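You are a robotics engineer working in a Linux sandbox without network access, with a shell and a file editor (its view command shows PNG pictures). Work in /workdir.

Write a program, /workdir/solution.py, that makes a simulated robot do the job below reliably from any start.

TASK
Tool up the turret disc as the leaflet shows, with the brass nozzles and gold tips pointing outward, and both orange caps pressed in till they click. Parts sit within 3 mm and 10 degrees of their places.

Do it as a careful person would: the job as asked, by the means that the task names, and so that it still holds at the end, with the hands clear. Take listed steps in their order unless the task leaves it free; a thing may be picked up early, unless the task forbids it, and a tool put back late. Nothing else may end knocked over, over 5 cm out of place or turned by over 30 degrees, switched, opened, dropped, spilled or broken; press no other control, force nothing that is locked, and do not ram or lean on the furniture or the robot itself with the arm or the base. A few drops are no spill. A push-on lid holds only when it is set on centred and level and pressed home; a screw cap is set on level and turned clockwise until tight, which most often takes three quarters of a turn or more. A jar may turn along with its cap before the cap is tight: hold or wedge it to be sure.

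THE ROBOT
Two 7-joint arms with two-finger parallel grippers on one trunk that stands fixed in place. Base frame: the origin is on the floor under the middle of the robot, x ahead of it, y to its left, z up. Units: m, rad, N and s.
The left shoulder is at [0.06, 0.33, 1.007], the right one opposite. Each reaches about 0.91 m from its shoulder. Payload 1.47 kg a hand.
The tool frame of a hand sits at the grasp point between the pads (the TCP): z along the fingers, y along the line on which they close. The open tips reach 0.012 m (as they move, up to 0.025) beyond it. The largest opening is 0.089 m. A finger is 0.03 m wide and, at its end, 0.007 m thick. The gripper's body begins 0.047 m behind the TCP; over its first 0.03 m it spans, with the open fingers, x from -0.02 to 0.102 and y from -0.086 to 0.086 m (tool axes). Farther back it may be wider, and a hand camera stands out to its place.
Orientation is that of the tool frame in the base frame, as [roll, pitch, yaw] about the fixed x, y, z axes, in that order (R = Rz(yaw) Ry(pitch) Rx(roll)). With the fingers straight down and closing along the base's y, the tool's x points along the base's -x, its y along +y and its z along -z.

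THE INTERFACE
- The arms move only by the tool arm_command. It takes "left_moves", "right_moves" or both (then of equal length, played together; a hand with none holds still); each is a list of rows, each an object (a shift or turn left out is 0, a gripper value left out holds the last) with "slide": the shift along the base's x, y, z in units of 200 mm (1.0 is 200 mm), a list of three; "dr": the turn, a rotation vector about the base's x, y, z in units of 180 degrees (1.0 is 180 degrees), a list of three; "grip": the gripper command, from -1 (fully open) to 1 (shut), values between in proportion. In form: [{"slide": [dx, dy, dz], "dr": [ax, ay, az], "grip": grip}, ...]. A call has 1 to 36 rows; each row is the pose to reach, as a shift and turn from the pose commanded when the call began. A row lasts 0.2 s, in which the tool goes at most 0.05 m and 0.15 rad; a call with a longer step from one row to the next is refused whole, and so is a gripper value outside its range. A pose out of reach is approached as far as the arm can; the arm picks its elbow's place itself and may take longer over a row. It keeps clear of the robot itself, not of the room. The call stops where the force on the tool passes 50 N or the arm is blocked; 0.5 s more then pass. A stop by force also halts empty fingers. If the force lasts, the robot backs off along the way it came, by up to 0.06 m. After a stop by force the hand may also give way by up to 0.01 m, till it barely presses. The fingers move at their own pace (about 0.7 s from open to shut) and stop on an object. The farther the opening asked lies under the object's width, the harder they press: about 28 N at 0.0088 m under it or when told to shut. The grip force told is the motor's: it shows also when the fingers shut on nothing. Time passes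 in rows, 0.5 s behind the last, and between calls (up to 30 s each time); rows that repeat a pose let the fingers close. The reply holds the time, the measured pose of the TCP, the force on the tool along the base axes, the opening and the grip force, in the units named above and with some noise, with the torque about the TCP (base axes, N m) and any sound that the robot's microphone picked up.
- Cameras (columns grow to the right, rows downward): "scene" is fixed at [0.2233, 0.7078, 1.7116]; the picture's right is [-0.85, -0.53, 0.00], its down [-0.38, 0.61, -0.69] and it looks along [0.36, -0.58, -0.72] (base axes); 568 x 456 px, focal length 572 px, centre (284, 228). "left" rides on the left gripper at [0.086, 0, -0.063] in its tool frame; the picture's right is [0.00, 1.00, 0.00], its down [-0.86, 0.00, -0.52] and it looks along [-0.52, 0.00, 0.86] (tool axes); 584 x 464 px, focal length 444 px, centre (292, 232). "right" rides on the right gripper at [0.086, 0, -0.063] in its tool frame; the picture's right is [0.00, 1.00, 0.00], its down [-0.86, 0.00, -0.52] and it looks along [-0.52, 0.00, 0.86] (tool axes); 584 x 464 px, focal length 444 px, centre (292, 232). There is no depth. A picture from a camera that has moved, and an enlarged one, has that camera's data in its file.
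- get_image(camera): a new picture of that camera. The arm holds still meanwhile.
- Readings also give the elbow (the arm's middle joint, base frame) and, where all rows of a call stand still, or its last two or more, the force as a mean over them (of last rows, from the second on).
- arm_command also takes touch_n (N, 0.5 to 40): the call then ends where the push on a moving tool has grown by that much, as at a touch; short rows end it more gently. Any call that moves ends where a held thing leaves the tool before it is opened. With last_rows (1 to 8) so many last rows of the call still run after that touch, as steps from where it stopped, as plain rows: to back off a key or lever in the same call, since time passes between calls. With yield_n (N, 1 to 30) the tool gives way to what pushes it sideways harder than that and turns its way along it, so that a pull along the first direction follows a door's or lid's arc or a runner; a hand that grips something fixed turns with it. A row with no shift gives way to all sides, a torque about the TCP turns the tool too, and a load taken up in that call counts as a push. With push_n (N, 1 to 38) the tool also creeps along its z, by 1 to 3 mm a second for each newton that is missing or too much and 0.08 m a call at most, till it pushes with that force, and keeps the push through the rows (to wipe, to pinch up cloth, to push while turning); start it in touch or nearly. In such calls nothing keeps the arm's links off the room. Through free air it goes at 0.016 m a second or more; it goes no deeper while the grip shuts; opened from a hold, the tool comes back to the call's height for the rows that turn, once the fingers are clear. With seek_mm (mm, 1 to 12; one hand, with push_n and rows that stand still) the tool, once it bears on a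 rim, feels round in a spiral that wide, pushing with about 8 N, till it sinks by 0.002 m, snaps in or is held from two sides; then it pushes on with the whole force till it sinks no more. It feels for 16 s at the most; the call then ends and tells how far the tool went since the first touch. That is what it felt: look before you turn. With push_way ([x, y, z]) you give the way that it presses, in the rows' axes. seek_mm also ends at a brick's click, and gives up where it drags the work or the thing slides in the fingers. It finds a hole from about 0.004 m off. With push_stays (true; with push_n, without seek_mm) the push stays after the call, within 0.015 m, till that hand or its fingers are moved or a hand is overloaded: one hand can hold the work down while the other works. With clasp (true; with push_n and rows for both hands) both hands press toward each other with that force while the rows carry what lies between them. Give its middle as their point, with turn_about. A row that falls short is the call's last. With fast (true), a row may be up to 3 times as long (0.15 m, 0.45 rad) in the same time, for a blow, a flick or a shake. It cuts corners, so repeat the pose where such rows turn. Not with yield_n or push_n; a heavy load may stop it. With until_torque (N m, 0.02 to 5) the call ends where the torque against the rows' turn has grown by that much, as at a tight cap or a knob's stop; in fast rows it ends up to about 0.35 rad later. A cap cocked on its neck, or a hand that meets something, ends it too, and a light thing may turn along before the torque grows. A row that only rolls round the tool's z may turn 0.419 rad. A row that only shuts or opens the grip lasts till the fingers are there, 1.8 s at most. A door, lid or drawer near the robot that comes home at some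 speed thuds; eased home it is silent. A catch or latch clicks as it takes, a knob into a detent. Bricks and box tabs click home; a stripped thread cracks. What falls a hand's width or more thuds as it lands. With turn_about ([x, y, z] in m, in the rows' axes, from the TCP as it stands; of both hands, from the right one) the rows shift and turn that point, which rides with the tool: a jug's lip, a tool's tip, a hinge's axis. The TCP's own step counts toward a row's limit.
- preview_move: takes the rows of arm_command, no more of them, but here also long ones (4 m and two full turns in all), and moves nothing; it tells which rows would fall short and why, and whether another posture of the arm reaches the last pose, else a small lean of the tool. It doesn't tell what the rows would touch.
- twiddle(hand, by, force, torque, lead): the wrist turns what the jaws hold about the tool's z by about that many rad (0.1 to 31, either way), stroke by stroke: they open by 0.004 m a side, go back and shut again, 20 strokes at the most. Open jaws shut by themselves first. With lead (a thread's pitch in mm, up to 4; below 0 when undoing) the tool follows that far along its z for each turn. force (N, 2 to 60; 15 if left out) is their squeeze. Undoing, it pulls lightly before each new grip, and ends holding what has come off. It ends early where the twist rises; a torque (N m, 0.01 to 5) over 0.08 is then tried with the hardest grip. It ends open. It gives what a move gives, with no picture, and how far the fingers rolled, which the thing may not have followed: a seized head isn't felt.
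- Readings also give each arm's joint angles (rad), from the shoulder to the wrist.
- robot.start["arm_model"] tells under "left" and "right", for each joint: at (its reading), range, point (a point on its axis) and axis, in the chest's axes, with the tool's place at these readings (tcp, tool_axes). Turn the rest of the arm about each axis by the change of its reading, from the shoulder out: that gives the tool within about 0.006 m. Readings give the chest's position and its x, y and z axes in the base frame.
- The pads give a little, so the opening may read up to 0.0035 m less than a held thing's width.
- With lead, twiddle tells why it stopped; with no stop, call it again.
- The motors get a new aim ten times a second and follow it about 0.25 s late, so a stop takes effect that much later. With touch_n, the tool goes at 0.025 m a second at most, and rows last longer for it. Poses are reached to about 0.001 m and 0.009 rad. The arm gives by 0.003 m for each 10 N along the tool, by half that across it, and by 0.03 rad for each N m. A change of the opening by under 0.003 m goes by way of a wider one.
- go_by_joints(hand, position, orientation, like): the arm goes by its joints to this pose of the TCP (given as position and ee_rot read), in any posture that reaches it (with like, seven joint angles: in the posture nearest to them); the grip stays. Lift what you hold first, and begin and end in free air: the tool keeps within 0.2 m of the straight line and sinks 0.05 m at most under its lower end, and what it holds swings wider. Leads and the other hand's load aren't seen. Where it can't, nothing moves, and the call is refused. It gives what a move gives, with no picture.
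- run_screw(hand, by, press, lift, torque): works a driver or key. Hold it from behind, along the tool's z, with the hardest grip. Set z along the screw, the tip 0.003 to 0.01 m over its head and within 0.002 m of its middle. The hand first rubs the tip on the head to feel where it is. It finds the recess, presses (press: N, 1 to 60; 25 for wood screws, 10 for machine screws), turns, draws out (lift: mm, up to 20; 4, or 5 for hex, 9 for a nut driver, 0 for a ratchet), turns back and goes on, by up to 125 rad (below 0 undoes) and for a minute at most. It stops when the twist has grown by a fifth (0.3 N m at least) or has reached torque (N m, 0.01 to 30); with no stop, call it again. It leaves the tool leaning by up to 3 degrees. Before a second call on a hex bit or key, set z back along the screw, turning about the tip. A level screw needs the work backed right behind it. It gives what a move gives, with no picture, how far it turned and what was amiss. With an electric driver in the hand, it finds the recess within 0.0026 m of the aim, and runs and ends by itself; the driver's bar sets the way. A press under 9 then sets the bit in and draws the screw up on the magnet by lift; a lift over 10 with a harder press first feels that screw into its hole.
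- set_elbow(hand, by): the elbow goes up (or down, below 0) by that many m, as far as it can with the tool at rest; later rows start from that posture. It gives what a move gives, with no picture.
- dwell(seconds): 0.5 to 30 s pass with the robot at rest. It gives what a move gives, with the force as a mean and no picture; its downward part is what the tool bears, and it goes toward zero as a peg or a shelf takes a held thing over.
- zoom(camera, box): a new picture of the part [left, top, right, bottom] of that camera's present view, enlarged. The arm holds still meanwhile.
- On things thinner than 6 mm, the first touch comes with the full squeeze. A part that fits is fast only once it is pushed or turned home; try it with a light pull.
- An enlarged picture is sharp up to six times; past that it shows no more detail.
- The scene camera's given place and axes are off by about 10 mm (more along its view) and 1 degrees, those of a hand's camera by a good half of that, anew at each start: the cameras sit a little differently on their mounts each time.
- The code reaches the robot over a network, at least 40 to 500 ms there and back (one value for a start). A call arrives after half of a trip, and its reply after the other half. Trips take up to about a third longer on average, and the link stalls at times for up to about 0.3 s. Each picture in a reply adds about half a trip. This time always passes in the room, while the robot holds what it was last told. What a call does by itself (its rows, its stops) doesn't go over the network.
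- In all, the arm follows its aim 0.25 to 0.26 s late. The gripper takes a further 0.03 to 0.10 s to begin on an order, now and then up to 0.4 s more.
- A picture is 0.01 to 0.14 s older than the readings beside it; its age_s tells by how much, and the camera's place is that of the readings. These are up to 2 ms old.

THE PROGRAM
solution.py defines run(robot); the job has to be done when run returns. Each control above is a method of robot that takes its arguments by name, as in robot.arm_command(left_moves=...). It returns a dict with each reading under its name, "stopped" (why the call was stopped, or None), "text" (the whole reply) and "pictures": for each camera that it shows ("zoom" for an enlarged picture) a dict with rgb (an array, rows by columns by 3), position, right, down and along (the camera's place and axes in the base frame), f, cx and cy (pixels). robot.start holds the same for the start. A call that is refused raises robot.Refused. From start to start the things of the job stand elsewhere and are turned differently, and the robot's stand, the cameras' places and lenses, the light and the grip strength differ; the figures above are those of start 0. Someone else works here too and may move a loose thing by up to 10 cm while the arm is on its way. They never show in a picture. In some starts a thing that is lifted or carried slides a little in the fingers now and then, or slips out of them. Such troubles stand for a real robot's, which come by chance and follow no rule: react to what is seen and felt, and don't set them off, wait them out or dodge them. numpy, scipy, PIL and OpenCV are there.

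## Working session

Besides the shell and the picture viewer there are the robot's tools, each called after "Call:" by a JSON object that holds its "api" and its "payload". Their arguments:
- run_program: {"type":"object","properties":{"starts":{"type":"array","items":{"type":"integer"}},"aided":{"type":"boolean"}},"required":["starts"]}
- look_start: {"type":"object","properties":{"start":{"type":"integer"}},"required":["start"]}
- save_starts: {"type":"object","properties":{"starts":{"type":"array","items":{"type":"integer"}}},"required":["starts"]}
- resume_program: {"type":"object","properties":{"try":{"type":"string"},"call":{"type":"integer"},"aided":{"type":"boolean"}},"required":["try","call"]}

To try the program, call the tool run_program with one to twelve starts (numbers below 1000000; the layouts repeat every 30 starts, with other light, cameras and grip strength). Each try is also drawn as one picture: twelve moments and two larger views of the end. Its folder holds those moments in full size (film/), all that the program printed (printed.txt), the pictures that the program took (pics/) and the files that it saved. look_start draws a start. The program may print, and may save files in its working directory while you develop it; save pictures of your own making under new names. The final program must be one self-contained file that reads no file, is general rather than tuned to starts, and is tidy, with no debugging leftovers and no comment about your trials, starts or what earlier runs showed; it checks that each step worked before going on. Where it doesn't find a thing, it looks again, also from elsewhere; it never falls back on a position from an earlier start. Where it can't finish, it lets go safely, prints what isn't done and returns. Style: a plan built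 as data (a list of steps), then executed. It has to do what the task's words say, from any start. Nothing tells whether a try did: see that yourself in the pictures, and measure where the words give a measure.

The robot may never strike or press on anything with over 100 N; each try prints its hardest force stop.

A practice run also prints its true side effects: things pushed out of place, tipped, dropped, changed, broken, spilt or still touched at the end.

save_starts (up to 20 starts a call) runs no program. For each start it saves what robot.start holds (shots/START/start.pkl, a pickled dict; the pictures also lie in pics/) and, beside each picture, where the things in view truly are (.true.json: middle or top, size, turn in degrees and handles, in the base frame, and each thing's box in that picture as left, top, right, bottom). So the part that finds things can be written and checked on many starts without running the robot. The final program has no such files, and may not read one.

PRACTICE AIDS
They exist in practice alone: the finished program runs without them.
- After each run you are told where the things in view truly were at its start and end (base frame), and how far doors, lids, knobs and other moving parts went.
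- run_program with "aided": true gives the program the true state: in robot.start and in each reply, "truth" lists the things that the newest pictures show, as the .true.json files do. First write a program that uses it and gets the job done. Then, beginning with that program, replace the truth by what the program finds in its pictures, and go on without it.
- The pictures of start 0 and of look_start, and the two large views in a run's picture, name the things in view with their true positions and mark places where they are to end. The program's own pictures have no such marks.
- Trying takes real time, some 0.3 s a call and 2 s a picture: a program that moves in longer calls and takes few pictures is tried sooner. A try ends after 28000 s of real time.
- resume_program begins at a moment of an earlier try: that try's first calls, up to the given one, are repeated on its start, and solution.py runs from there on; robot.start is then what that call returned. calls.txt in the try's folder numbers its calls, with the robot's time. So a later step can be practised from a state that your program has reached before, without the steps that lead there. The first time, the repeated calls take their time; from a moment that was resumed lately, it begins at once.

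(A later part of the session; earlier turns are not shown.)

```bash
cd /workdir && cat src/d_job.py
```

```text
# ------------------------------------------------------------------ planning

@dataclass(frozen=True)
class Step:
    kind: Kind
    station: int

    def __str__(self):
        return f"{self.kind.name} at station {self.station}"


def make_plan():
    return [Step(KINDS[name], station) for stage in LEAFLET_STAGES
            for station, names in STATION_LIST.items() for name in names if KINDS[name].stage == stage]


LEANS = np.radians([10, 15, 20, 25])
HEADINGS = np.radians(np.arange(0, 360, 10))
OPEN_TO_TAKE, OPEN_TO_LEAVE = 0.022, 0.012      # over the part's width
HOVER = 0.008                                   # of a part's foot over the rim of its hole


@dataclass
class Errand:
    """One way to bring a part to a place."""
    cost: float
    arm: Arm
    part: Thing
    grip: Grip
    take: Stance
    put: Stance


def gripping(arm, pose, grip, heading, lean):
    """The stance in which the hand has an upright part by this grip."""
    corner = pose.p + UP * grip.low - grip.back * np.array([np.cos(heading), np.sin(heading), 0])
    axes = hand_axes(heading, lean)
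    return arm.stance_of(Pose(corner - axes @ [-0.015, 0, finger_length(grip.width)], axes))


def awkwardness(arm, stance, rise, opening, things):
    """What it costs to work in this stance and to rise from it; infinite where the arm can't."""
    stretch = max(arm.stretch(stance), arm.stretch(stance + UP * rise))
    if stretch > FULL_STRETCH or abs(arm.roll(stance)) > FULL_ROLL:
        return np.inf
    room = gaps(hand_shape(round(opening, 3)), stance, things)
    if room.min() < 0.5 * MM:
        return np.inf
    return ramp(stretch, 0.58, FULL_STRETCH) + 3 * (arm.roll(stance) / np.pi) ** 2 + np.sum(ramp(room, 0.012, 0) ** 2)


def errands(arm, part, place, things):
    """For each grip and lean, the least awkward way for this arm to bring an upright part to its place."""
    others = [thing for thing in things if thing is not part]
    for grip in part.kind.grips:
        offsets = HEADINGS if grip.heading is None else [grip.heading]
        for lean in LEANS:
            ends = []
            for thing, opening in ((part, OPEN_TO_TAKE), (place, OPEN_TO_LEAVE)):
                stances = [gripping(arm, thing.pose, grip, thing.pose.yaw + offset, lean) for offset in offsets]
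                rise = thing.floor - thing.pose.p[2] + HOVER
                ends.append((stances, np.array([awkwardness(arm, s, rise, grip.width + opening, others) for s in stances])))
            (takes, take_costs), (puts, put_costs) = ends
            first, second = [np.argmin(take_costs + put_costs)] * 2 if part.kind.keyed else map(np.argmin, (take_costs, put_costs))
            cost = take_costs[first] + put_costs[second] + 20 * (lean - np.radians(15)) ** 2
            if np.isfinite(cost):
                yield Errand(cost, arm, part, grip, takes[first], puts[second])


# ------------------------------------------------------------------ the work

class GiveUp(Exception):
    """The job can't go on."""


class Retry(Exception):
    """This attempt at a step has failed."""


DISC_VIEWS = ((0, 31, 0.30), (0, 44, 0.27), (-80, 12, 0.27), (0, 8, 0.26), (80, 12, 0.27))     # heading, lean, distance
RACK_VIEWS = ((80, 2, 0.33), (0, 12, 0.33), (0, 40, 0.35), (-80, 2, 0.33))


class Job:
    def __init__(self, robot):
        self.robot = robot
        self.arms = [Arm(robot, "left"), Arm(robot, "right")]
        self.disc = None
        self.loose = []
        self.mounted = {}

    @property
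    def things(self):
        return [self.disc, *self.loose, *self.mounted.values()]

    @property
    def table(self):
        return self.disc.pose.p[2] - DISC_HEIGHT

    def place_of(self, step):
        foot, hidden = step.kind.seated
        pose = self.disc.pose @ upright([0, 0, foot], station_angle(step.station)) @ Pose([BORE_CIRCLE, 0, 0])
        return Thing(step.kind, pose, pose.p[2] + hidden)

    # -- getting about

    def room(self, stance, gap, load):
        """The least room that the hand and its load have."""
        bodies = [(hand_shape(round(gap, 3)), stance)] + ([(load.kind.shape, stance @ load.pose)] if load else [])
        over_disc = min(pose.outward(shape.skin)[:, 2].min() for shape, pose in bodies) - self.disc.pose.p[2]
        return min(over_disc, *(gaps(shape, pose, self.things).min() for shape, pose in bodies))

    def travel(self, arm, goal, load=None, opening=None):
        """Up, across as low as is safe, and down. The other arm gets out of the way first."""
        for other in self.arms:
            if other is not arm and np.linalg.norm(other.stance.p - other.rest.p) > 0.01:
                self.go_round(other, other.rest, None, None)
        return self.go_round(arm, goal, load, opening)

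    def go_round(self, arm, goal, load, opening):
        start = arm.stance
        for height in max(start.p[2], goal.p[2]) + np.arange(0, 0.25, 0.01):
            first, last = (arm.within_reach(stance.at_height(height)) for stance in (start, goal))
            across = [arm.within_reach(stance) for stance in between(first, last)]
            if not self.disc or all(self.room(stance, max(arm.gap, opening or 0), load) > 0.016 for stance in across):
                break
        legs = [[arm.within_reach(s) for s in between(a, b, 0.02)] if abs(a.p[2] - b.p[2]) > MM else []
                for a, b in ((start, start.at_height(height)), (goal.at_height(height), goal))]
        return arm.follow(legs[0] + across + legs[1], opening)

    def look_round(self, arm, target, viewpoints):
        views = []
        for heading, lean, distance in viewpoints:
            heading = arm.bearing(target) + np.radians(heading) * arm.sign
            self.travel(arm, arm.viewpoint(target, heading, np.radians(lean), distance), opening=WIDEST)
            views.append(arm.look())
        return views

    # -- finding things

    def find_the_disc(self):
        left = self.arms[0]
        for ahead, aside in ((0.58, 0), (0.58, 0.25), (0.72, 0.1), (0.45, 0.1), (0.58, -0.15)):
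            centre = np.array([left.shoulder[0] + ahead, aside, left.shoulder[2] - 0.25])
            views = [self.look_round(left, centre + [0, y, 0], [(0, 31, 0.42)])[0] for y in (0.09, 0, -0.09)]
            disc = find_disc(views, centre)
            if disc and disc.score > SURE:
                self.disc = disc
                return
        raise GiveUp("the disc was not found")

    def calibrate(self):
        views = []
        for arm in self.arms:
            views += self.look_round(arm, self.disc.pose.p, DISC_VIEWS)
            self.disc = calibrated(self.disc, views)
        if self.disc.score < 1.5 * SURE:
            raise GiveUp("the cameras' pictures of the disc don't agree")

    def survey(self, target):
        """Looks at the table round the target and renews what is known of the parts there."""
        arm = min(self.arms, key=lambda arm: np.linalg.norm(arm.shoulder - target))
        target = np.array([*target[:2], self.table + 0.04])
        views = self.look_round(arm, target, RACK_VIEWS)
        found = [thing for thing in find_racked(KINDS.values(), views, target, self.table)
                 if self.disc.kind.shape.distance(self.disc.pose.inward(thing.middle * [1, 1, 0] + UP * self.disc.pose.p[2])) > 0.01]
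        self.loose = found + [thing for thing in self.loose
                              if sum(view.shows(thing.middle[None], ())[0] for view in views) < len(views)
                              and all(np.linalg.norm(thing.middle - new.middle) > 0.025 for new in found)]

    def missing(self, plan):
        needed = [step.kind for step in plan if step not in self.mounted]
        return [kind for kind in dict.fromkeys(needed) if needed.count(kind) > sum(thing.kind is kind for thing in self.loose)]

    def find_the_parts(self, plan):
        for ahead, aside in ((0.03, -0.32), (0.03, 0.32), (0.12, 0.25), (0.12, -0.25), (0, -0.5), (0, 0.5)):
            if self.missing(plan):
                self.survey(self.disc.pose.p + [ahead, aside, 0])

    # -- one step

    def take(self, errand):
        """Grips the part and draws it out of its hole. Gives the part as the hand holds it."""
        arm, part, grip = errand.arm, errand.part, errand.grip
        others = [thing for thing in self.things if thing is not part]
        over = arm.within_reach(errand.take + UP * (part.top - part.pose.p[2] - grip.low + 0.025))
        self.travel(arm, over, opening=grip.width + OPEN_TO_TAKE)
        seen = fitted(part, [arm.look()], (X, Y, YAW) if part.kind.keyed else (X, Y), others, reaches=(10, 6, 3, 2))
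        note("hover", seen, part)
        if seen.score < 0.7 * SURE or np.linalg.norm(seen.pose.p - part.pose.p) > 3 * MM:
            self.survey(part.pose.p)
            raise Retry("it was no longer where it had been seen")
        arm.move(errand.take + UP * 0.02, step=0.02)
        touched = arm.feel_down(errand.take.p[2], 10)
        if not touched:
            arm.open_to(0)
        if touched or abs(arm.gap - grip.width) > 3 * MM:
            self.let_go(arm, grip)
            self.survey(part.pose.p)
            raise Retry("the fingers did not close on it")
        view = arm.look()
        self.loose.remove(part)
        load = Thing(part.kind, arm.stance_of(view.hand).inverse() @ part.pose, -np.inf)
        centred = (errand.take.inverse() @ part.pose).p[1]
        load.pose.p[1] = centred
        reference = self.in_hand(view, load, part.floor)
        arm.move(arm.stance + UP * (part.floor - part.pose.p[2] + HOVER), step=0.012)
        return load, reference

    def in_hand(self, view, load, floor=-np.inf):
        axes = load.pose.R
        freedoms = [np.r_[axes[k], 0, 0, 0] for k in range(3)] + [np.r_[0, 0, 0, axes[1]]]
        seen = fitted(Thing(load.kind, view.hand @ load.pose, floor), [view], freedoms, reaches=(14, 8, 4, 3))
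        seen = replace(seen, pose=view.hand.inverse() @ seen.pose)
        note("in hand", seen, load)
        return seen

    def let_go(self, arm, grip):
        arm.open_to(grip.width + OPEN_TO_LEAVE)
        arm.follow([arm.within_reach(s) for s in between(arm.stance, arm.stance + UP * 0.07, 0.02)])

    def put(self, errand, load, reference, place):
        arm, grip = errand.arm, errand.grip
        depth = place.floor - place.pose.p[2]
        target = place.pose
        if not place.kind.keyed:
            target = upright(target.p, (errand.put @ load.pose).yaw)
        home = arm.stance_of(target @ load.pose.inverse())
        for attempt in range(3):
            if arm.gap > grip.width - 4 * MM:
                if attempt:
                    arm.move(home + UP * (depth + HOVER), step=0.012)
                else:
                    self.travel(arm, home + UP * (depth + HOVER), load)
            if arm.gap < grip.width - 4 * MM:
                raise Retry("it slipped out of the fingers")
            self.in_hand(arm.look(), reference)
            arm.feel_down(home.p[2] - 6 * MM, 8)
            note("down", arm.pose.p - home.p)
            if arm.pose.p[2] - home.p[2] > 4 * MM:
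                arm.command([arm.stance] * 2, push_n=12, seek_mm=4 + 2 * attempt, push_way=[0, 0, -1])
                note("seek", arm.pose.p - home.p)
            if arm.pose.p[2] - home.p[2] < 4 * MM:
                break
        else:
            raise GiveUp("it does not go in")
        if place.kind.stage == "cap":
            for _ in range(2):
                if "snap" not in arm.heard:
                    arm.feel_down(arm.stance.p[2] - 0.01, 12, step=2 * MM)
            note("click", arm.heard, arm.pose.p - home.p)
        self.let_go(arm, grip)
        seen = fitted(replace(place, pose=target), [arm.look()], (Z, YAW) if place.kind.keyed else (Z,), self.things, reaches=(8, 4, 2))
        note("seated", seen, replace(place, pose=target))

    def carry_out(self, step):
        place = self.place_of(step)
        options = [errand for part in self.loose if part.kind is step.kind for arm in self.arms
                   for errand in errands(arm, part, place, self.things)]
        if not options:
            raise GiveUp(f"no {step.kind.name} is within reach")
        errand = min(options, key=lambda errand: errand.cost)
        note("errand", step, errand)
        load, reference = self.take(errand)
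        self.put(errand, load, reference, place)
        self.mounted[step] = place
```

Call:
{"api": "run_program", "payload": {"starts": [0,5], "aided": true}}

```text
start 0: the program ran to its end; ended at 604 s after 287 calls; force stops 0; side effects: none; picture: runs/014_start0/film.png
truly, at the start (base frame, m): round holder middle [0.597, 0.4, 0.781], turned -180.0 degrees; square holder middle [0.597, 0.318, 0.781], turned -90.0 degrees; round holder middle [0.598, 0.24, 0.781], turned 90.0 degrees; square holder middle [0.68, 0.4, 0.781], turned -180.0 degrees; round holder middle [0.682, 0.32, 0.781], turned 0.0 degrees; square holder middle [0.68, 0.24, 0.781], turned -180.0 degrees; red sleeve middle [0.585, -0.32, 0.768], turned -90.0 degrees; spot drill middle [0.755, -0.245, 0.785], turned -90.0 degrees; yellow sleeve middle [0.585, -0.395, 0.768], turned -90.0 degrees; twist drill middle [0.755, -0.32, 0.8], turned -90.0 degrees; green sleeve middle [0.585, -0.245, 0.768], turned -90.0 degrees; reamer middle [0.755, -0.395, 0.793], turned -90.0 degrees; roughing tool middle [0.663, -0.395, 0.79], turned -180.0 degrees; finishing tool middle [0.663, -0.245, 0.79], turned -180.0 degrees; chamfering tool middle [0.663, -0.32, 0.79], turned -180.0 degrees; blanking cap middle [0.8, 0.355, 0.762], turned 180.0 degrees
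truly, at the end (base frame, m): square holder middle [0.598, 0.318, 0.781], turned -91.0 degrees; round holder middle [0.723, 0.064, 0.797], turned 44.0 degrees; round holder middle [0.724, -0.063, 0.797], turned -45.0 degrees; square holder middle [0.595, -0.065, 0.797], turned -134.0 degrees; yellow sleeve middle [0.723, 0.064, 0.826], turned -45.0 degrees; twist drill middle [0.723, 0.064, 0.856], turned -55.0 degrees; green sleeve middle [0.723, -0.063, 0.826], turned -114.0 degrees; reamer middle [0.723, -0.063, 0.849], turned -54.0 degrees; finishing tool middle [0.663, -0.245, 0.79], turned -180.0 degrees; chamfering tool middle [0.592, -0.069, 0.846], turned -134.0 degrees; blanking cap middle [0.66, -0.09, 0.798], turned 131.0 degrees
square holder at station 5 it slipped out of the fingers

start 5: the program ran to its end; ended at 659 s after 298 calls; force stops 0; side effects: none; picture: runs/014_start5/film.png
truly, at the start (base frame, m): round holder middle [0.598, 0.4, 0.781], turned 180.0 degrees; square holder middle [0.598, 0.318, 0.781], turned -90.0 degrees; round holder middle [0.598, 0.24, 0.781], turned 90.0 degrees; square holder middle [0.681, 0.4, 0.781], turned 180.0 degrees; round holder middle [0.683, 0.32, 0.781], turned 0.0 degrees; square holder middle [0.681, 0.24, 0.781], turned 180.0 degrees; red sleeve middle [0.585, -0.32, 0.768], turned -90.0 degrees; spot drill middle [0.755, -0.245, 0.785], turned -90.0 degrees; yellow sleeve middle [0.585, -0.395, 0.768], turned -90.0 degrees; twist drill middle [0.755, -0.32, 0.8], turned -90.0 degrees; green sleeve middle [0.585, -0.245, 0.768], turned -90.0 degrees; reamer middle [0.755, -0.395, 0.793], turned -90.0 degrees; roughing tool middle [0.663, -0.395, 0.79], turned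 180.0 degrees; finishing tool middle [0.663, -0.245, 0.79], turned 180.0 degrees; chamfering tool middle [0.663, -0.32, 0.79], turned 180.0 degrees; blanking cap middle [0.8, 0.355, 0.762], turned 180.0 degrees
truly, at the end (base frame, m): round holder middle [0.57, 0.0, 0.797], turned 180.0 degrees; square holder middle [0.752, 0.0, 0.797], turned 0.0 degrees; round holder middle [0.723, 0.063, 0.797], turned 46.0 degrees; round holder middle [0.723, -0.064, 0.797], turned -45.0 degrees; square holder middle [0.595, -0.065, 0.797], turned -135.0 degrees; red sleeve middle [0.57, 0.0, 0.826], turned -69.0 degrees; spot drill middle [0.57, -0.001, 0.841], turned -50.0 degrees; yellow sleeve middle [0.723, 0.063, 0.826], turned -45.0 degrees; twist drill middle [0.723, 0.063, 0.856], turned -55.0 degrees; green sleeve middle [0.723, -0.064, 0.826], turned -115.0 degrees; reamer middle [0.723, -0.064, 0.849], turned -55.0 degrees; roughing tool middle [0.592, 0.069, 0.846], turned 135.0 degrees; finishing tool middle [0.757, 0.0, 0.846], turned 0.0 degrees; chamfering tool middle [0.592, -0.069, 0.846], turned -135.0 degrees; blanking cap middle [0.66, 0.09, 0.798], turned 140.0 degrees; blanking cap middle [0.66, -0.09, 0.798], turned 131.0 degrees
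```

```bash
cd /workdir && grep -v '^  #' runs/014_start0/log.txt | cut -c1-200; grep -n -A22 'station 5 left' runs/014_start0/log.txt | cut -c1-220 | head -60
```

```text
disc disc p [0.66   0.0001 0.7956] yaw -179.5 tilt 0.0 s 0.84
found cap p [0.7998 0.3555 0.7476] yaw 0.0 tilt 0.0 s 0.86
found cap p [0.8004 0.286  0.7476] yaw 0.0 tilt 0.0 s 0.84
found round holder p [0.5987 0.239  0.7476] yaw 92.1 tilt 0.0 s 0.76
found round holder p [0.6828 0.3197 0.7476] yaw 2.6 tilt 0.0 s 0.75
found square holder p [0.5976 0.3184 0.7476] yaw -89.9 tilt 0.0 s 0.74
found square holder p [0.6818 0.3997 0.7476] yaw -179.3 tilt 0.0 s 0.72
found round holder p [0.5968 0.3987 0.7476] yaw 179.9 tilt 0.0 s 0.72
found square holder p [0.6837 0.2395 0.7476] yaw -179.6 tilt 0.0 s 0.70
found yellow sleeve p [ 0.5853 -0.396   0.7496] yaw 0.0 tilt 0.0 s 0.91
found green sleeve p [ 0.5839 -0.2458  0.7496] yaw 0.0 tilt 0.0 s 0.90
found red sleeve p [ 0.5845 -0.321   0.7496] yaw 0.0 tilt 0.0 s 0.89
found chamfering tool p [ 0.6696 -0.3204  0.7476] yaw 179.3 tilt 0.0 s 0.74
found roughing tool p [ 0.6703 -0.3953  0.7476] yaw -179.1 tilt 0.0 s 0.67
found spot drill p [ 0.7543 -0.2441  0.7476] yaw 0.0 tilt 0.0 s 0.67
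found twist drill p [ 0.7548 -0.3191  0.7476] yaw 0.0 tilt 0.0 s 0.67
found reamer p [ 0.7558 -0.3945  0.7476] yaw 0.0 tilt 0.0 s 0.60
found finishing tool p [ 0.6691 -0.2451  0.7476] yaw -179.7 tilt 0.0 s 0.55
errand ===== round holder at station 1 left [0.5968 0.3987 0.7476] cost 0.17 head [-0.  1. 15.] stretch 0.404 0.482
hover d [0.8 1.  0. ] rot [0.  0.  0.3] s 0.65 TRUE [ 0.2  1.3 -3.1] -180.0 0
in hand d [0.1 0.6 0.1] rot [ 0.  0. -0.] s 0.50 TRUE [ 0.3  0.3 -0.3] -180.0 0
in hand d [ 0.7 -0.2 -0.5] rot [ 0.   0.5 -0. ] s 0.58 TRUE [ 0.6 -0.8 -0.4] -179.0 1
down [-0.5  0.6  0. ]
seated d [ 0.   0.  -1.2] rot [ 0.   0.  -0.3] s 0.72 TRUE [ 0.   0.7 -3.1] -179.0 0
errand ===== square holder at station 2 left [0.6818 0.3997 0.7476] cost 0.43 head [  1. -44.  15.] stretch 0.486 0.463
hover d [ 0.5 -0.1  0. ] rot [ 0.   0.  -0.2] s 0.68 TRUE [ 0.2  0.3 -3.1] -180.0 0
in hand d [ 0.2 -0.  -1.1] rot [-0.  -0.9  0. ] s 0.55 TRUE [ 0.3  0.1 -0.3] -179.0 0
in hand d [-0.2  0.2 -0.8] rot [-0.  -0.6  0. ] s 0.60 TRUE [0.3 0.5 0.8] 136.0 0
down [ 0.6 -0.1 29.5]
seek [ 0.1  1.3 -0.1]
seated d [ 0.   0.  -1.2] rot [0.  0.  0.5] s 0.50 TRUE [ 0.7  0.4 -3.1] 136.0 0
errand ===== round holder at station 4 left [0.5987 0.239  0.7476] cost 0.42 head [  2. -44.  15.] stretch 0.410 0.582
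hover d [-1.2  1.1  0. ] rot [ 0.   0.  -1.5] s 0.73 TRUE [-0.7  1.  -3.1] 90.0 0
in hand d [-0.7  0.5 -1.1] rot [ 0.  -0.1 -0. ] s 0.48 TRUE [-0.6 -0.1 -0.6] 90.0 0
in hand d [-0.3 -0.1  1. ] rot [ 0. -0. -0.] s 0.51 TRUE [-0.3 -0.2  0. ] 44.0 0
down [ 0.6 -0.6  0.1]
seated d [ 0.   0.  -1.6] rot [ 0.   0.  -1.5] s 0.75 TRUE [-0.  -0.4 -3.1] 44.0 0
errand ===== square holder at station 5 left [0.5976 0.3184 0.7476] cost 2.43 head [-90.   1.  20.] stretch 0.469 0.616
hover d [0.2 1.8 0. ] rot [0.  0.  0.9] s 0.81 TRUE [-0.6  1.6 -3.1] -90.0 0
in hand d [-2.8  0.6  2. ] rot [ 0.   0.6 -0. ] s 0.63 TRUE [-1.4  1.  -0.9] -90.0 0
RETRY square holder at station 5 it slipped out of the fingers
truth []
errand ===== round holder at station 6 left [0.6828 0.3197 0.7476] cost 0.90 head [  3. -44.  20.] stretch 0.463 0.615
hover d [0.1 0.1 0. ] rot [ 0.   0.  -1.3] s 0.75 TRUE [-0.8  0.3 -3.1] 0.0 0
in hand d [ 0.1  0.6 -1.1] rot [ 0.  -0.3 -0. ] s 0.60 TRUE [ 0.4 -0.  -0.3] 0.0 0
in hand d [-1.5  0.   3.4] rot [-0.   0.3  0. ] s 0.62 TRUE [-1.3  0.5  3.2] -45.0 1
down [-0.3 -0.4  2.3]
seated d [ 0.   0.  -0.5] rot [0.  0.  0.2] s 0.74 TRUE [-0.2 -0.1 -3.1] -45.0 0
errand ===== square holder at station 8 left [0.6837 0.2395 0.7476] cost 0.82 head [-90. -44.  15.] stretch 0.549 0.529
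hover d [-0.8  0.8  0. ] rot [0.  0.  0.6] s 0.78 TRUE [-1.7  0.6 -3.1] -180.0 0
in hand d [-1.3 -1.5 -1.9] rot [-0.  -1.3  0. ] s 0.61 TRUE [-0.4 -1.3 -0.5] -180.0 0
in hand d [-1.   0.2  0.9] rot [ 0.  -0.1 -0. ] s 0.61 TRUE [-0.6 -0.4  0.6] -135.0 0
down [-1.  -1.3 28. ]
seek [-2.2 -0.4 -0.6]
seated d [0.  0.  0.5] rot [0.  0.  1.2] s 0.74 TRUE [-0.5  0.5 -3.1] -134.0 0
errand ===== cap at station 3 left [0.7998 0.3555 0.7476] cost 0.53 head [ -0. -39.  20.] stretch 0.582 0.492
hover d [ 1.1 -0.6  0. ] rot [0. 0. 0.] s 0.82 TRUE [ 0.2 -0.5  0.4] 180.0 0
in hand d [0.5 0.1 2.9] rot [ 0.   6.6 -0. ] s 0.59 TRUE [ 0.4  0.3 -0.3] -180.0 0
in hand d [-1.2  0.1 -1.9] rot [ 0.  -8.5 -0. ] s 0.59 TRUE [ 1.1 -0.  -2.5] 141.0 0
down [0.5 0.1 1.1]
click snap [ 0.5  0.3 -0.1]
seated d [ 0.   0.  -1.7] rot [0. 0. 0.] s 0.79 TRUE [ 0.9 -0.1  0.4] 141.0 0
errand ===== cap at station 7 left [0.8004 0.286  0.7476] cost 0.52 head [ -0. -49.  20.] stretch 0.583 0.578
hover d [ 0.4 -1.1  0. ] rot [0. 0. 0.] s 0.81
in hand d [ 0.   0.4 -0.6] rot [-0.  -1.6  0. ] s 0.65
in hand d [-1.3 -0.2  1. ] rot [ 0.  -1.4 -0. ] s 0.60
down [-0.5  0.1  1. ]
click snap [-1.   0.  -0.3]
seated d [0.  0.  1.2] rot [0. 0. 0.] s 0.85
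errand ===== red sleeve at station 1 right [ 0.5845 -0.321   0.7496] cost 0.70 head [-0. 21. 15.] stretch 0.387 0.477
hover d [0.1 0.9 0. ] rot [0. 0. 0.] s 0.76 TRUE [0.5 1.  0.4] -90.0 0
in hand d [ 1.1  0.6 -0.3] rot [-0.   1.8 -0. ] s 0.65 TRUE [ 0.6  1.  -0.2] -90.0 0
in hand d [-1.3  0.1  0.2] rot [-0.  -1.3  0. ] s 0.65 TRUE [ 0.1  0.2 -0.3] -69.0 0
down [ 0.   0.8 -0.2]
seated d [0.  0.  1.5] rot [0. 0. 0.] s 0.74 TRUE [0.  0.7 0.4] -69.0 0
errand ===== yellow sleeve at station 4 right [ 0.5853 -0.396   0.7496] cost 1.49 head [-10.  36.  20.] stretch 0.371 0.616
hover d [-0.9  1.1  0. ] rot [0. 0. 0.] s 0.82 TRUE [-0.3  1.   0.4] -90.0 0
in hand d [ 0.9  0.6 -1. ] rot [ 0.   2.3 -0. ] s 0.63 TRUE [-0.1  0.5 -0.5] -90.0 0
in hand d [-2.1 -0.   0.7] rot [ 0.  -1.5 -0. ] s 0.69 TRUE [-0.7  0.2  1.1] -44.0 0
down [ 0.9 -0.   0.2]
seated d [0.  0.  1.9] rot [0. 0. 0.] s 0.88 TRUE [-0.  -0.4  0.4] -44.0 0
errand ===== green sleeve at station 6 right [ 0.5839 -0.2458  0.7496] cost 1.11 head [ 10. -14.  20.] stretch 0.372 0.578
hover d [0.6 0.7 0. ] rot [0. 0. 0.] s 0.86 TRUE [1.1 0.8 0.4] -90.0 0
in hand d [ 1.2  0.5 -1.2] rot [-0.  -1.1 -0. ] s 0.67 TRUE [1.3 0.4 0.1] -90.0 0
in hand d [ 0.6  0.1 -0.3] rot [ 0.   0.4 -0. ] s 0.56 TRUE [0.3 0.3 1.1] -115.0 0
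down [-0.3 -0.3 -0.1]
seated d [0.  0.  1.6] rot [0. 0. 0.] s 0.72 TRUE [-0.2 -0.1  0.4] -115.0 0
errand ===== spot drill at station 1 right [ 0.7543 -0.2441  0.7476] cost 0.39 head [ 0. 41. 15.] stretch 0.564 0.479
hover d [ 0.3 -0.6  0. ] rot [0. 0. 0.] s 0.73 TRUE [ 0.7 -0.9 -0.1] -90.0 0
in hand d [ 4.3  0.7 -7. ] rot [ 0.  -2.6 -0. ] s 0.72 TRUE [ 0.9  0.5 -0.7] -90.0 0
in hand d [ 7.9  0.  -9.2] rot [ 0.  -1.2 -0. ] s 0.59 TRUE [-5.2  0.4  6.6] -49.0 0
down [0.1 0.3 0.2]
seated d [0.  0.  0.7] rot [0. 0. 0.] s 0.59 TRUE [ -0.    0.7 -15.1] -70.0 0
errand ===== twist drill at station 4 right [ 0.7548 -0.3191  0.7476] cost 1.01 head [ 0. 36. 20.] stretch 0.537 0.620
hover d [ 0.1 -0.8  0. ] rot [0. 0. 0.] s 0.86 TRUE [ 0.2 -0.9 -0.1] -90.0 0
in hand d [ 5.4  0.8 -5.6] rot [-0.   0.4  0. ] s 0.81 TRUE [ 0.5  0.2 -0.8] -90.0 0
in hand d [-1.7  0.   3.9] rot [-0.   1.7  0. ] s 0.79 TRUE [-5.2  0.1  5.2] -55.0 0
down [0.8 0.4 0.3]
seated d [0.  0.  0.5] rot [0. 0. 0.] s 0.79 TRUE [-0.  -0.4 -0.1] -55.0 0
errand ===== reamer at station 6 right [ 0.7558 -0.3945  0.7476] cost 0.26 head [-10.  26.  20.] stretch 0.541 0.564
hover d [-1.2 -0.3  0. ] rot [0. 0. 0.] s 0.68 TRUE [-0.8 -0.5  0.4] -90.0 0
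in hand d [ 2.6  0.8 -6.7] rot [ 0.  -1.9 -0. ] s 0.79 TRUE [-0.5  1.1 -0.6] -90.0 0
in hand d [-2.  0.  4.] rot [-0.   1.6  0. ] s 0.76 TRUE [-4.5  0.3  5.1] -55.0 0
down [0.5 0.3 0.2]
seated d [ 0.   0.  -6.3] rot [0. 0. 0.] s 0.72 TRUE [-1.2 -0.1  0.4] -54.0 0
errand ===== roughing tool at station 2 right [ 0.6703 -0.3953  0.7476] cost 1.05 head [  1. -44.  15.] stretch 0.486 0.593
hover d [-0.9  0.4  0. ] rot [ 0.   0.  -0.4] s 0.72 TRUE [-0.8  0.4  0.1] -180.0 0
in hand d [6.4 0.8 0.3] rot [ 0.   5.3 -0. ] s 0.29 TRUE [-0.5  0.5 -1.3] -180.0 0
in hand d [ 4.   0.5 -5.7] rot [-0. -2.  0.] s 0.50 TRUE [-1.7 -0.7 -1. ] 135.0 0
down [0.8 0.2 0.3]
seated d [0.  0.  1.2] rot [ 0.   0.  -0.3] s 0.55 TRUE [-0.1  0.3  0.1] 136.0 0
errand ===== chamfering tool at station 8 right [ 0.6696 -0.3204  0.7476] cost 0.04 head [-1. 46. 15.] stretch 0.481 0.482
hover d [-0.6  0.2  0. ] rot [0.  0.  0.4] s 0.72 TRUE [-0.1  0.3  0.1] -180.0 0
in hand d [ 3.2  1.2 -6.3] rot [-0.  -2.5  0. ] s 0.50 TRUE [-0.1  0.6 -0.2] 180.0 0
in hand d [  8.6   1.  -10.7] rot [-0.  -2.6  0. ] s 0.46 TRUE [-5.3 -0.3  5.2] -134.0 0
down [0.2 0.5 0.1]
seated d [0.  0.  0.9] rot [0.  0.  0.5] s 0.73 TRUE [-0.4 -0.3  0.1] -134.0 0
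128:errand ===== square holder at station 5 left [0.5976 0.3184 0.7476] cost 2.43 head [-90.   1.  20.] stretch 0.469 0.616
129-  #91 219.3 arm_co l n=15  p [0.5975, 0.3207, 0.8735] F [0.5, -0.3, 0.5] gap 0.0624 q [1.894, -0.061, 0.929, -1.59]  
130-  #92 pic 033 left
131-hover d [0.2 1.8 0. ] rot [0.  0.  0.9] s 0.81 TRUE [-0.6  1.6 -3.1] -90.0 0
132-  #93 221.2 arm_co l n=4  p [0.5977, 0.3196, 0.8349] F [-0.1, -0.4, 0.0] gap 0.0624 q [1.922, -0.103, 0.843, -1.585]  
133-  #94 223.0 arm_co l n=6 {'touch_n': 10} p [0.5973, 0.3207, 0.815] F [-0.4, -0.8, 0.2] gap 0.0624 q [1.932, -0.126, 0.801, -1.585]  
134-  #95 224.3 arm_co l n=2  p [0.5973, 0.3209, 0.8152] F [-0.7, -0.5, -0.6] gap 0.0401 q [1.932, -0.126, 0.801, -1.585]  
135-  #96 pic 034 left
136-in hand d [-2.8  0.6  2. ] rot [ 0.   0.6 -0. ] s 0.63 TRUE [-1.4  1.  -0.9] -90.0 0
137-  #97 227.0 arm_co l n=6  p [0.5984, 0.3207, 0.855] F [-0.1, 0.2, 0.3] gap 0.0000 q [1.904, -0.082, 0.89, -1.595] stopped in row 6 (left hand): the held thing left the tool; the comman 
138-RETRY square holder at station 5 it slipped out of the fingers
139-  #98 229.1 dwell l n=0 {'seconds': 1.5} p [0.5983, 0.3207, 0.855] F [0.7, -0.4, 0.3] gap 0.0000 q [1.904, -0.082, 0.89, -1.595]  
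140-  #99 234.7 arm_co l n=24  p [0.6043, 0.352, 1.0023] F [0.1, -0.3, -0.3] gap 0.0887 q [1.895, 0.0, 0.967, -0.398]  
141-  #100 239.3 arm_co l n=20  p [0.6124, 0.3964, 1.0018] F [0.2, -0.2, 0.1] gap 0.0887 q [1.599, -0.209, 1.279, 1.4]  
142-  #101 pic 035 left
143-  #102 244.3 arm_co l n=20  p [0.6356, 0.3197, 1.0124] F [-0.4, -0.6, -0.1] gap 0.0887 q [1.751, -0.222, 1.021, 0.15]  
144-  #103 pic 036 left
145-  #104 247.3 arm_co l n=10  p [0.5187, 0.3226, 1.0227] F [-0.2, -0.8, 0.4] gap 0.0887 q [2.59, 0.719, 0.379, -0.527]  
146-  #105 pic 037 left
147-  #106 252.7 arm_co l n=22  p [0.6111, 0.2443, 1.0021] F [0.6, -0.6, -0.1] gap 0.0887 q [1.592, -0.136, 1.274, -1.166]  
148-  #107 pic 038 left
149-truth []
150-errand ===== round holder at station 6 left [0.6828 0.3197 0.7476] cost 0.90 head [  3. -44.  20.] stretch 0.463 0.615
```

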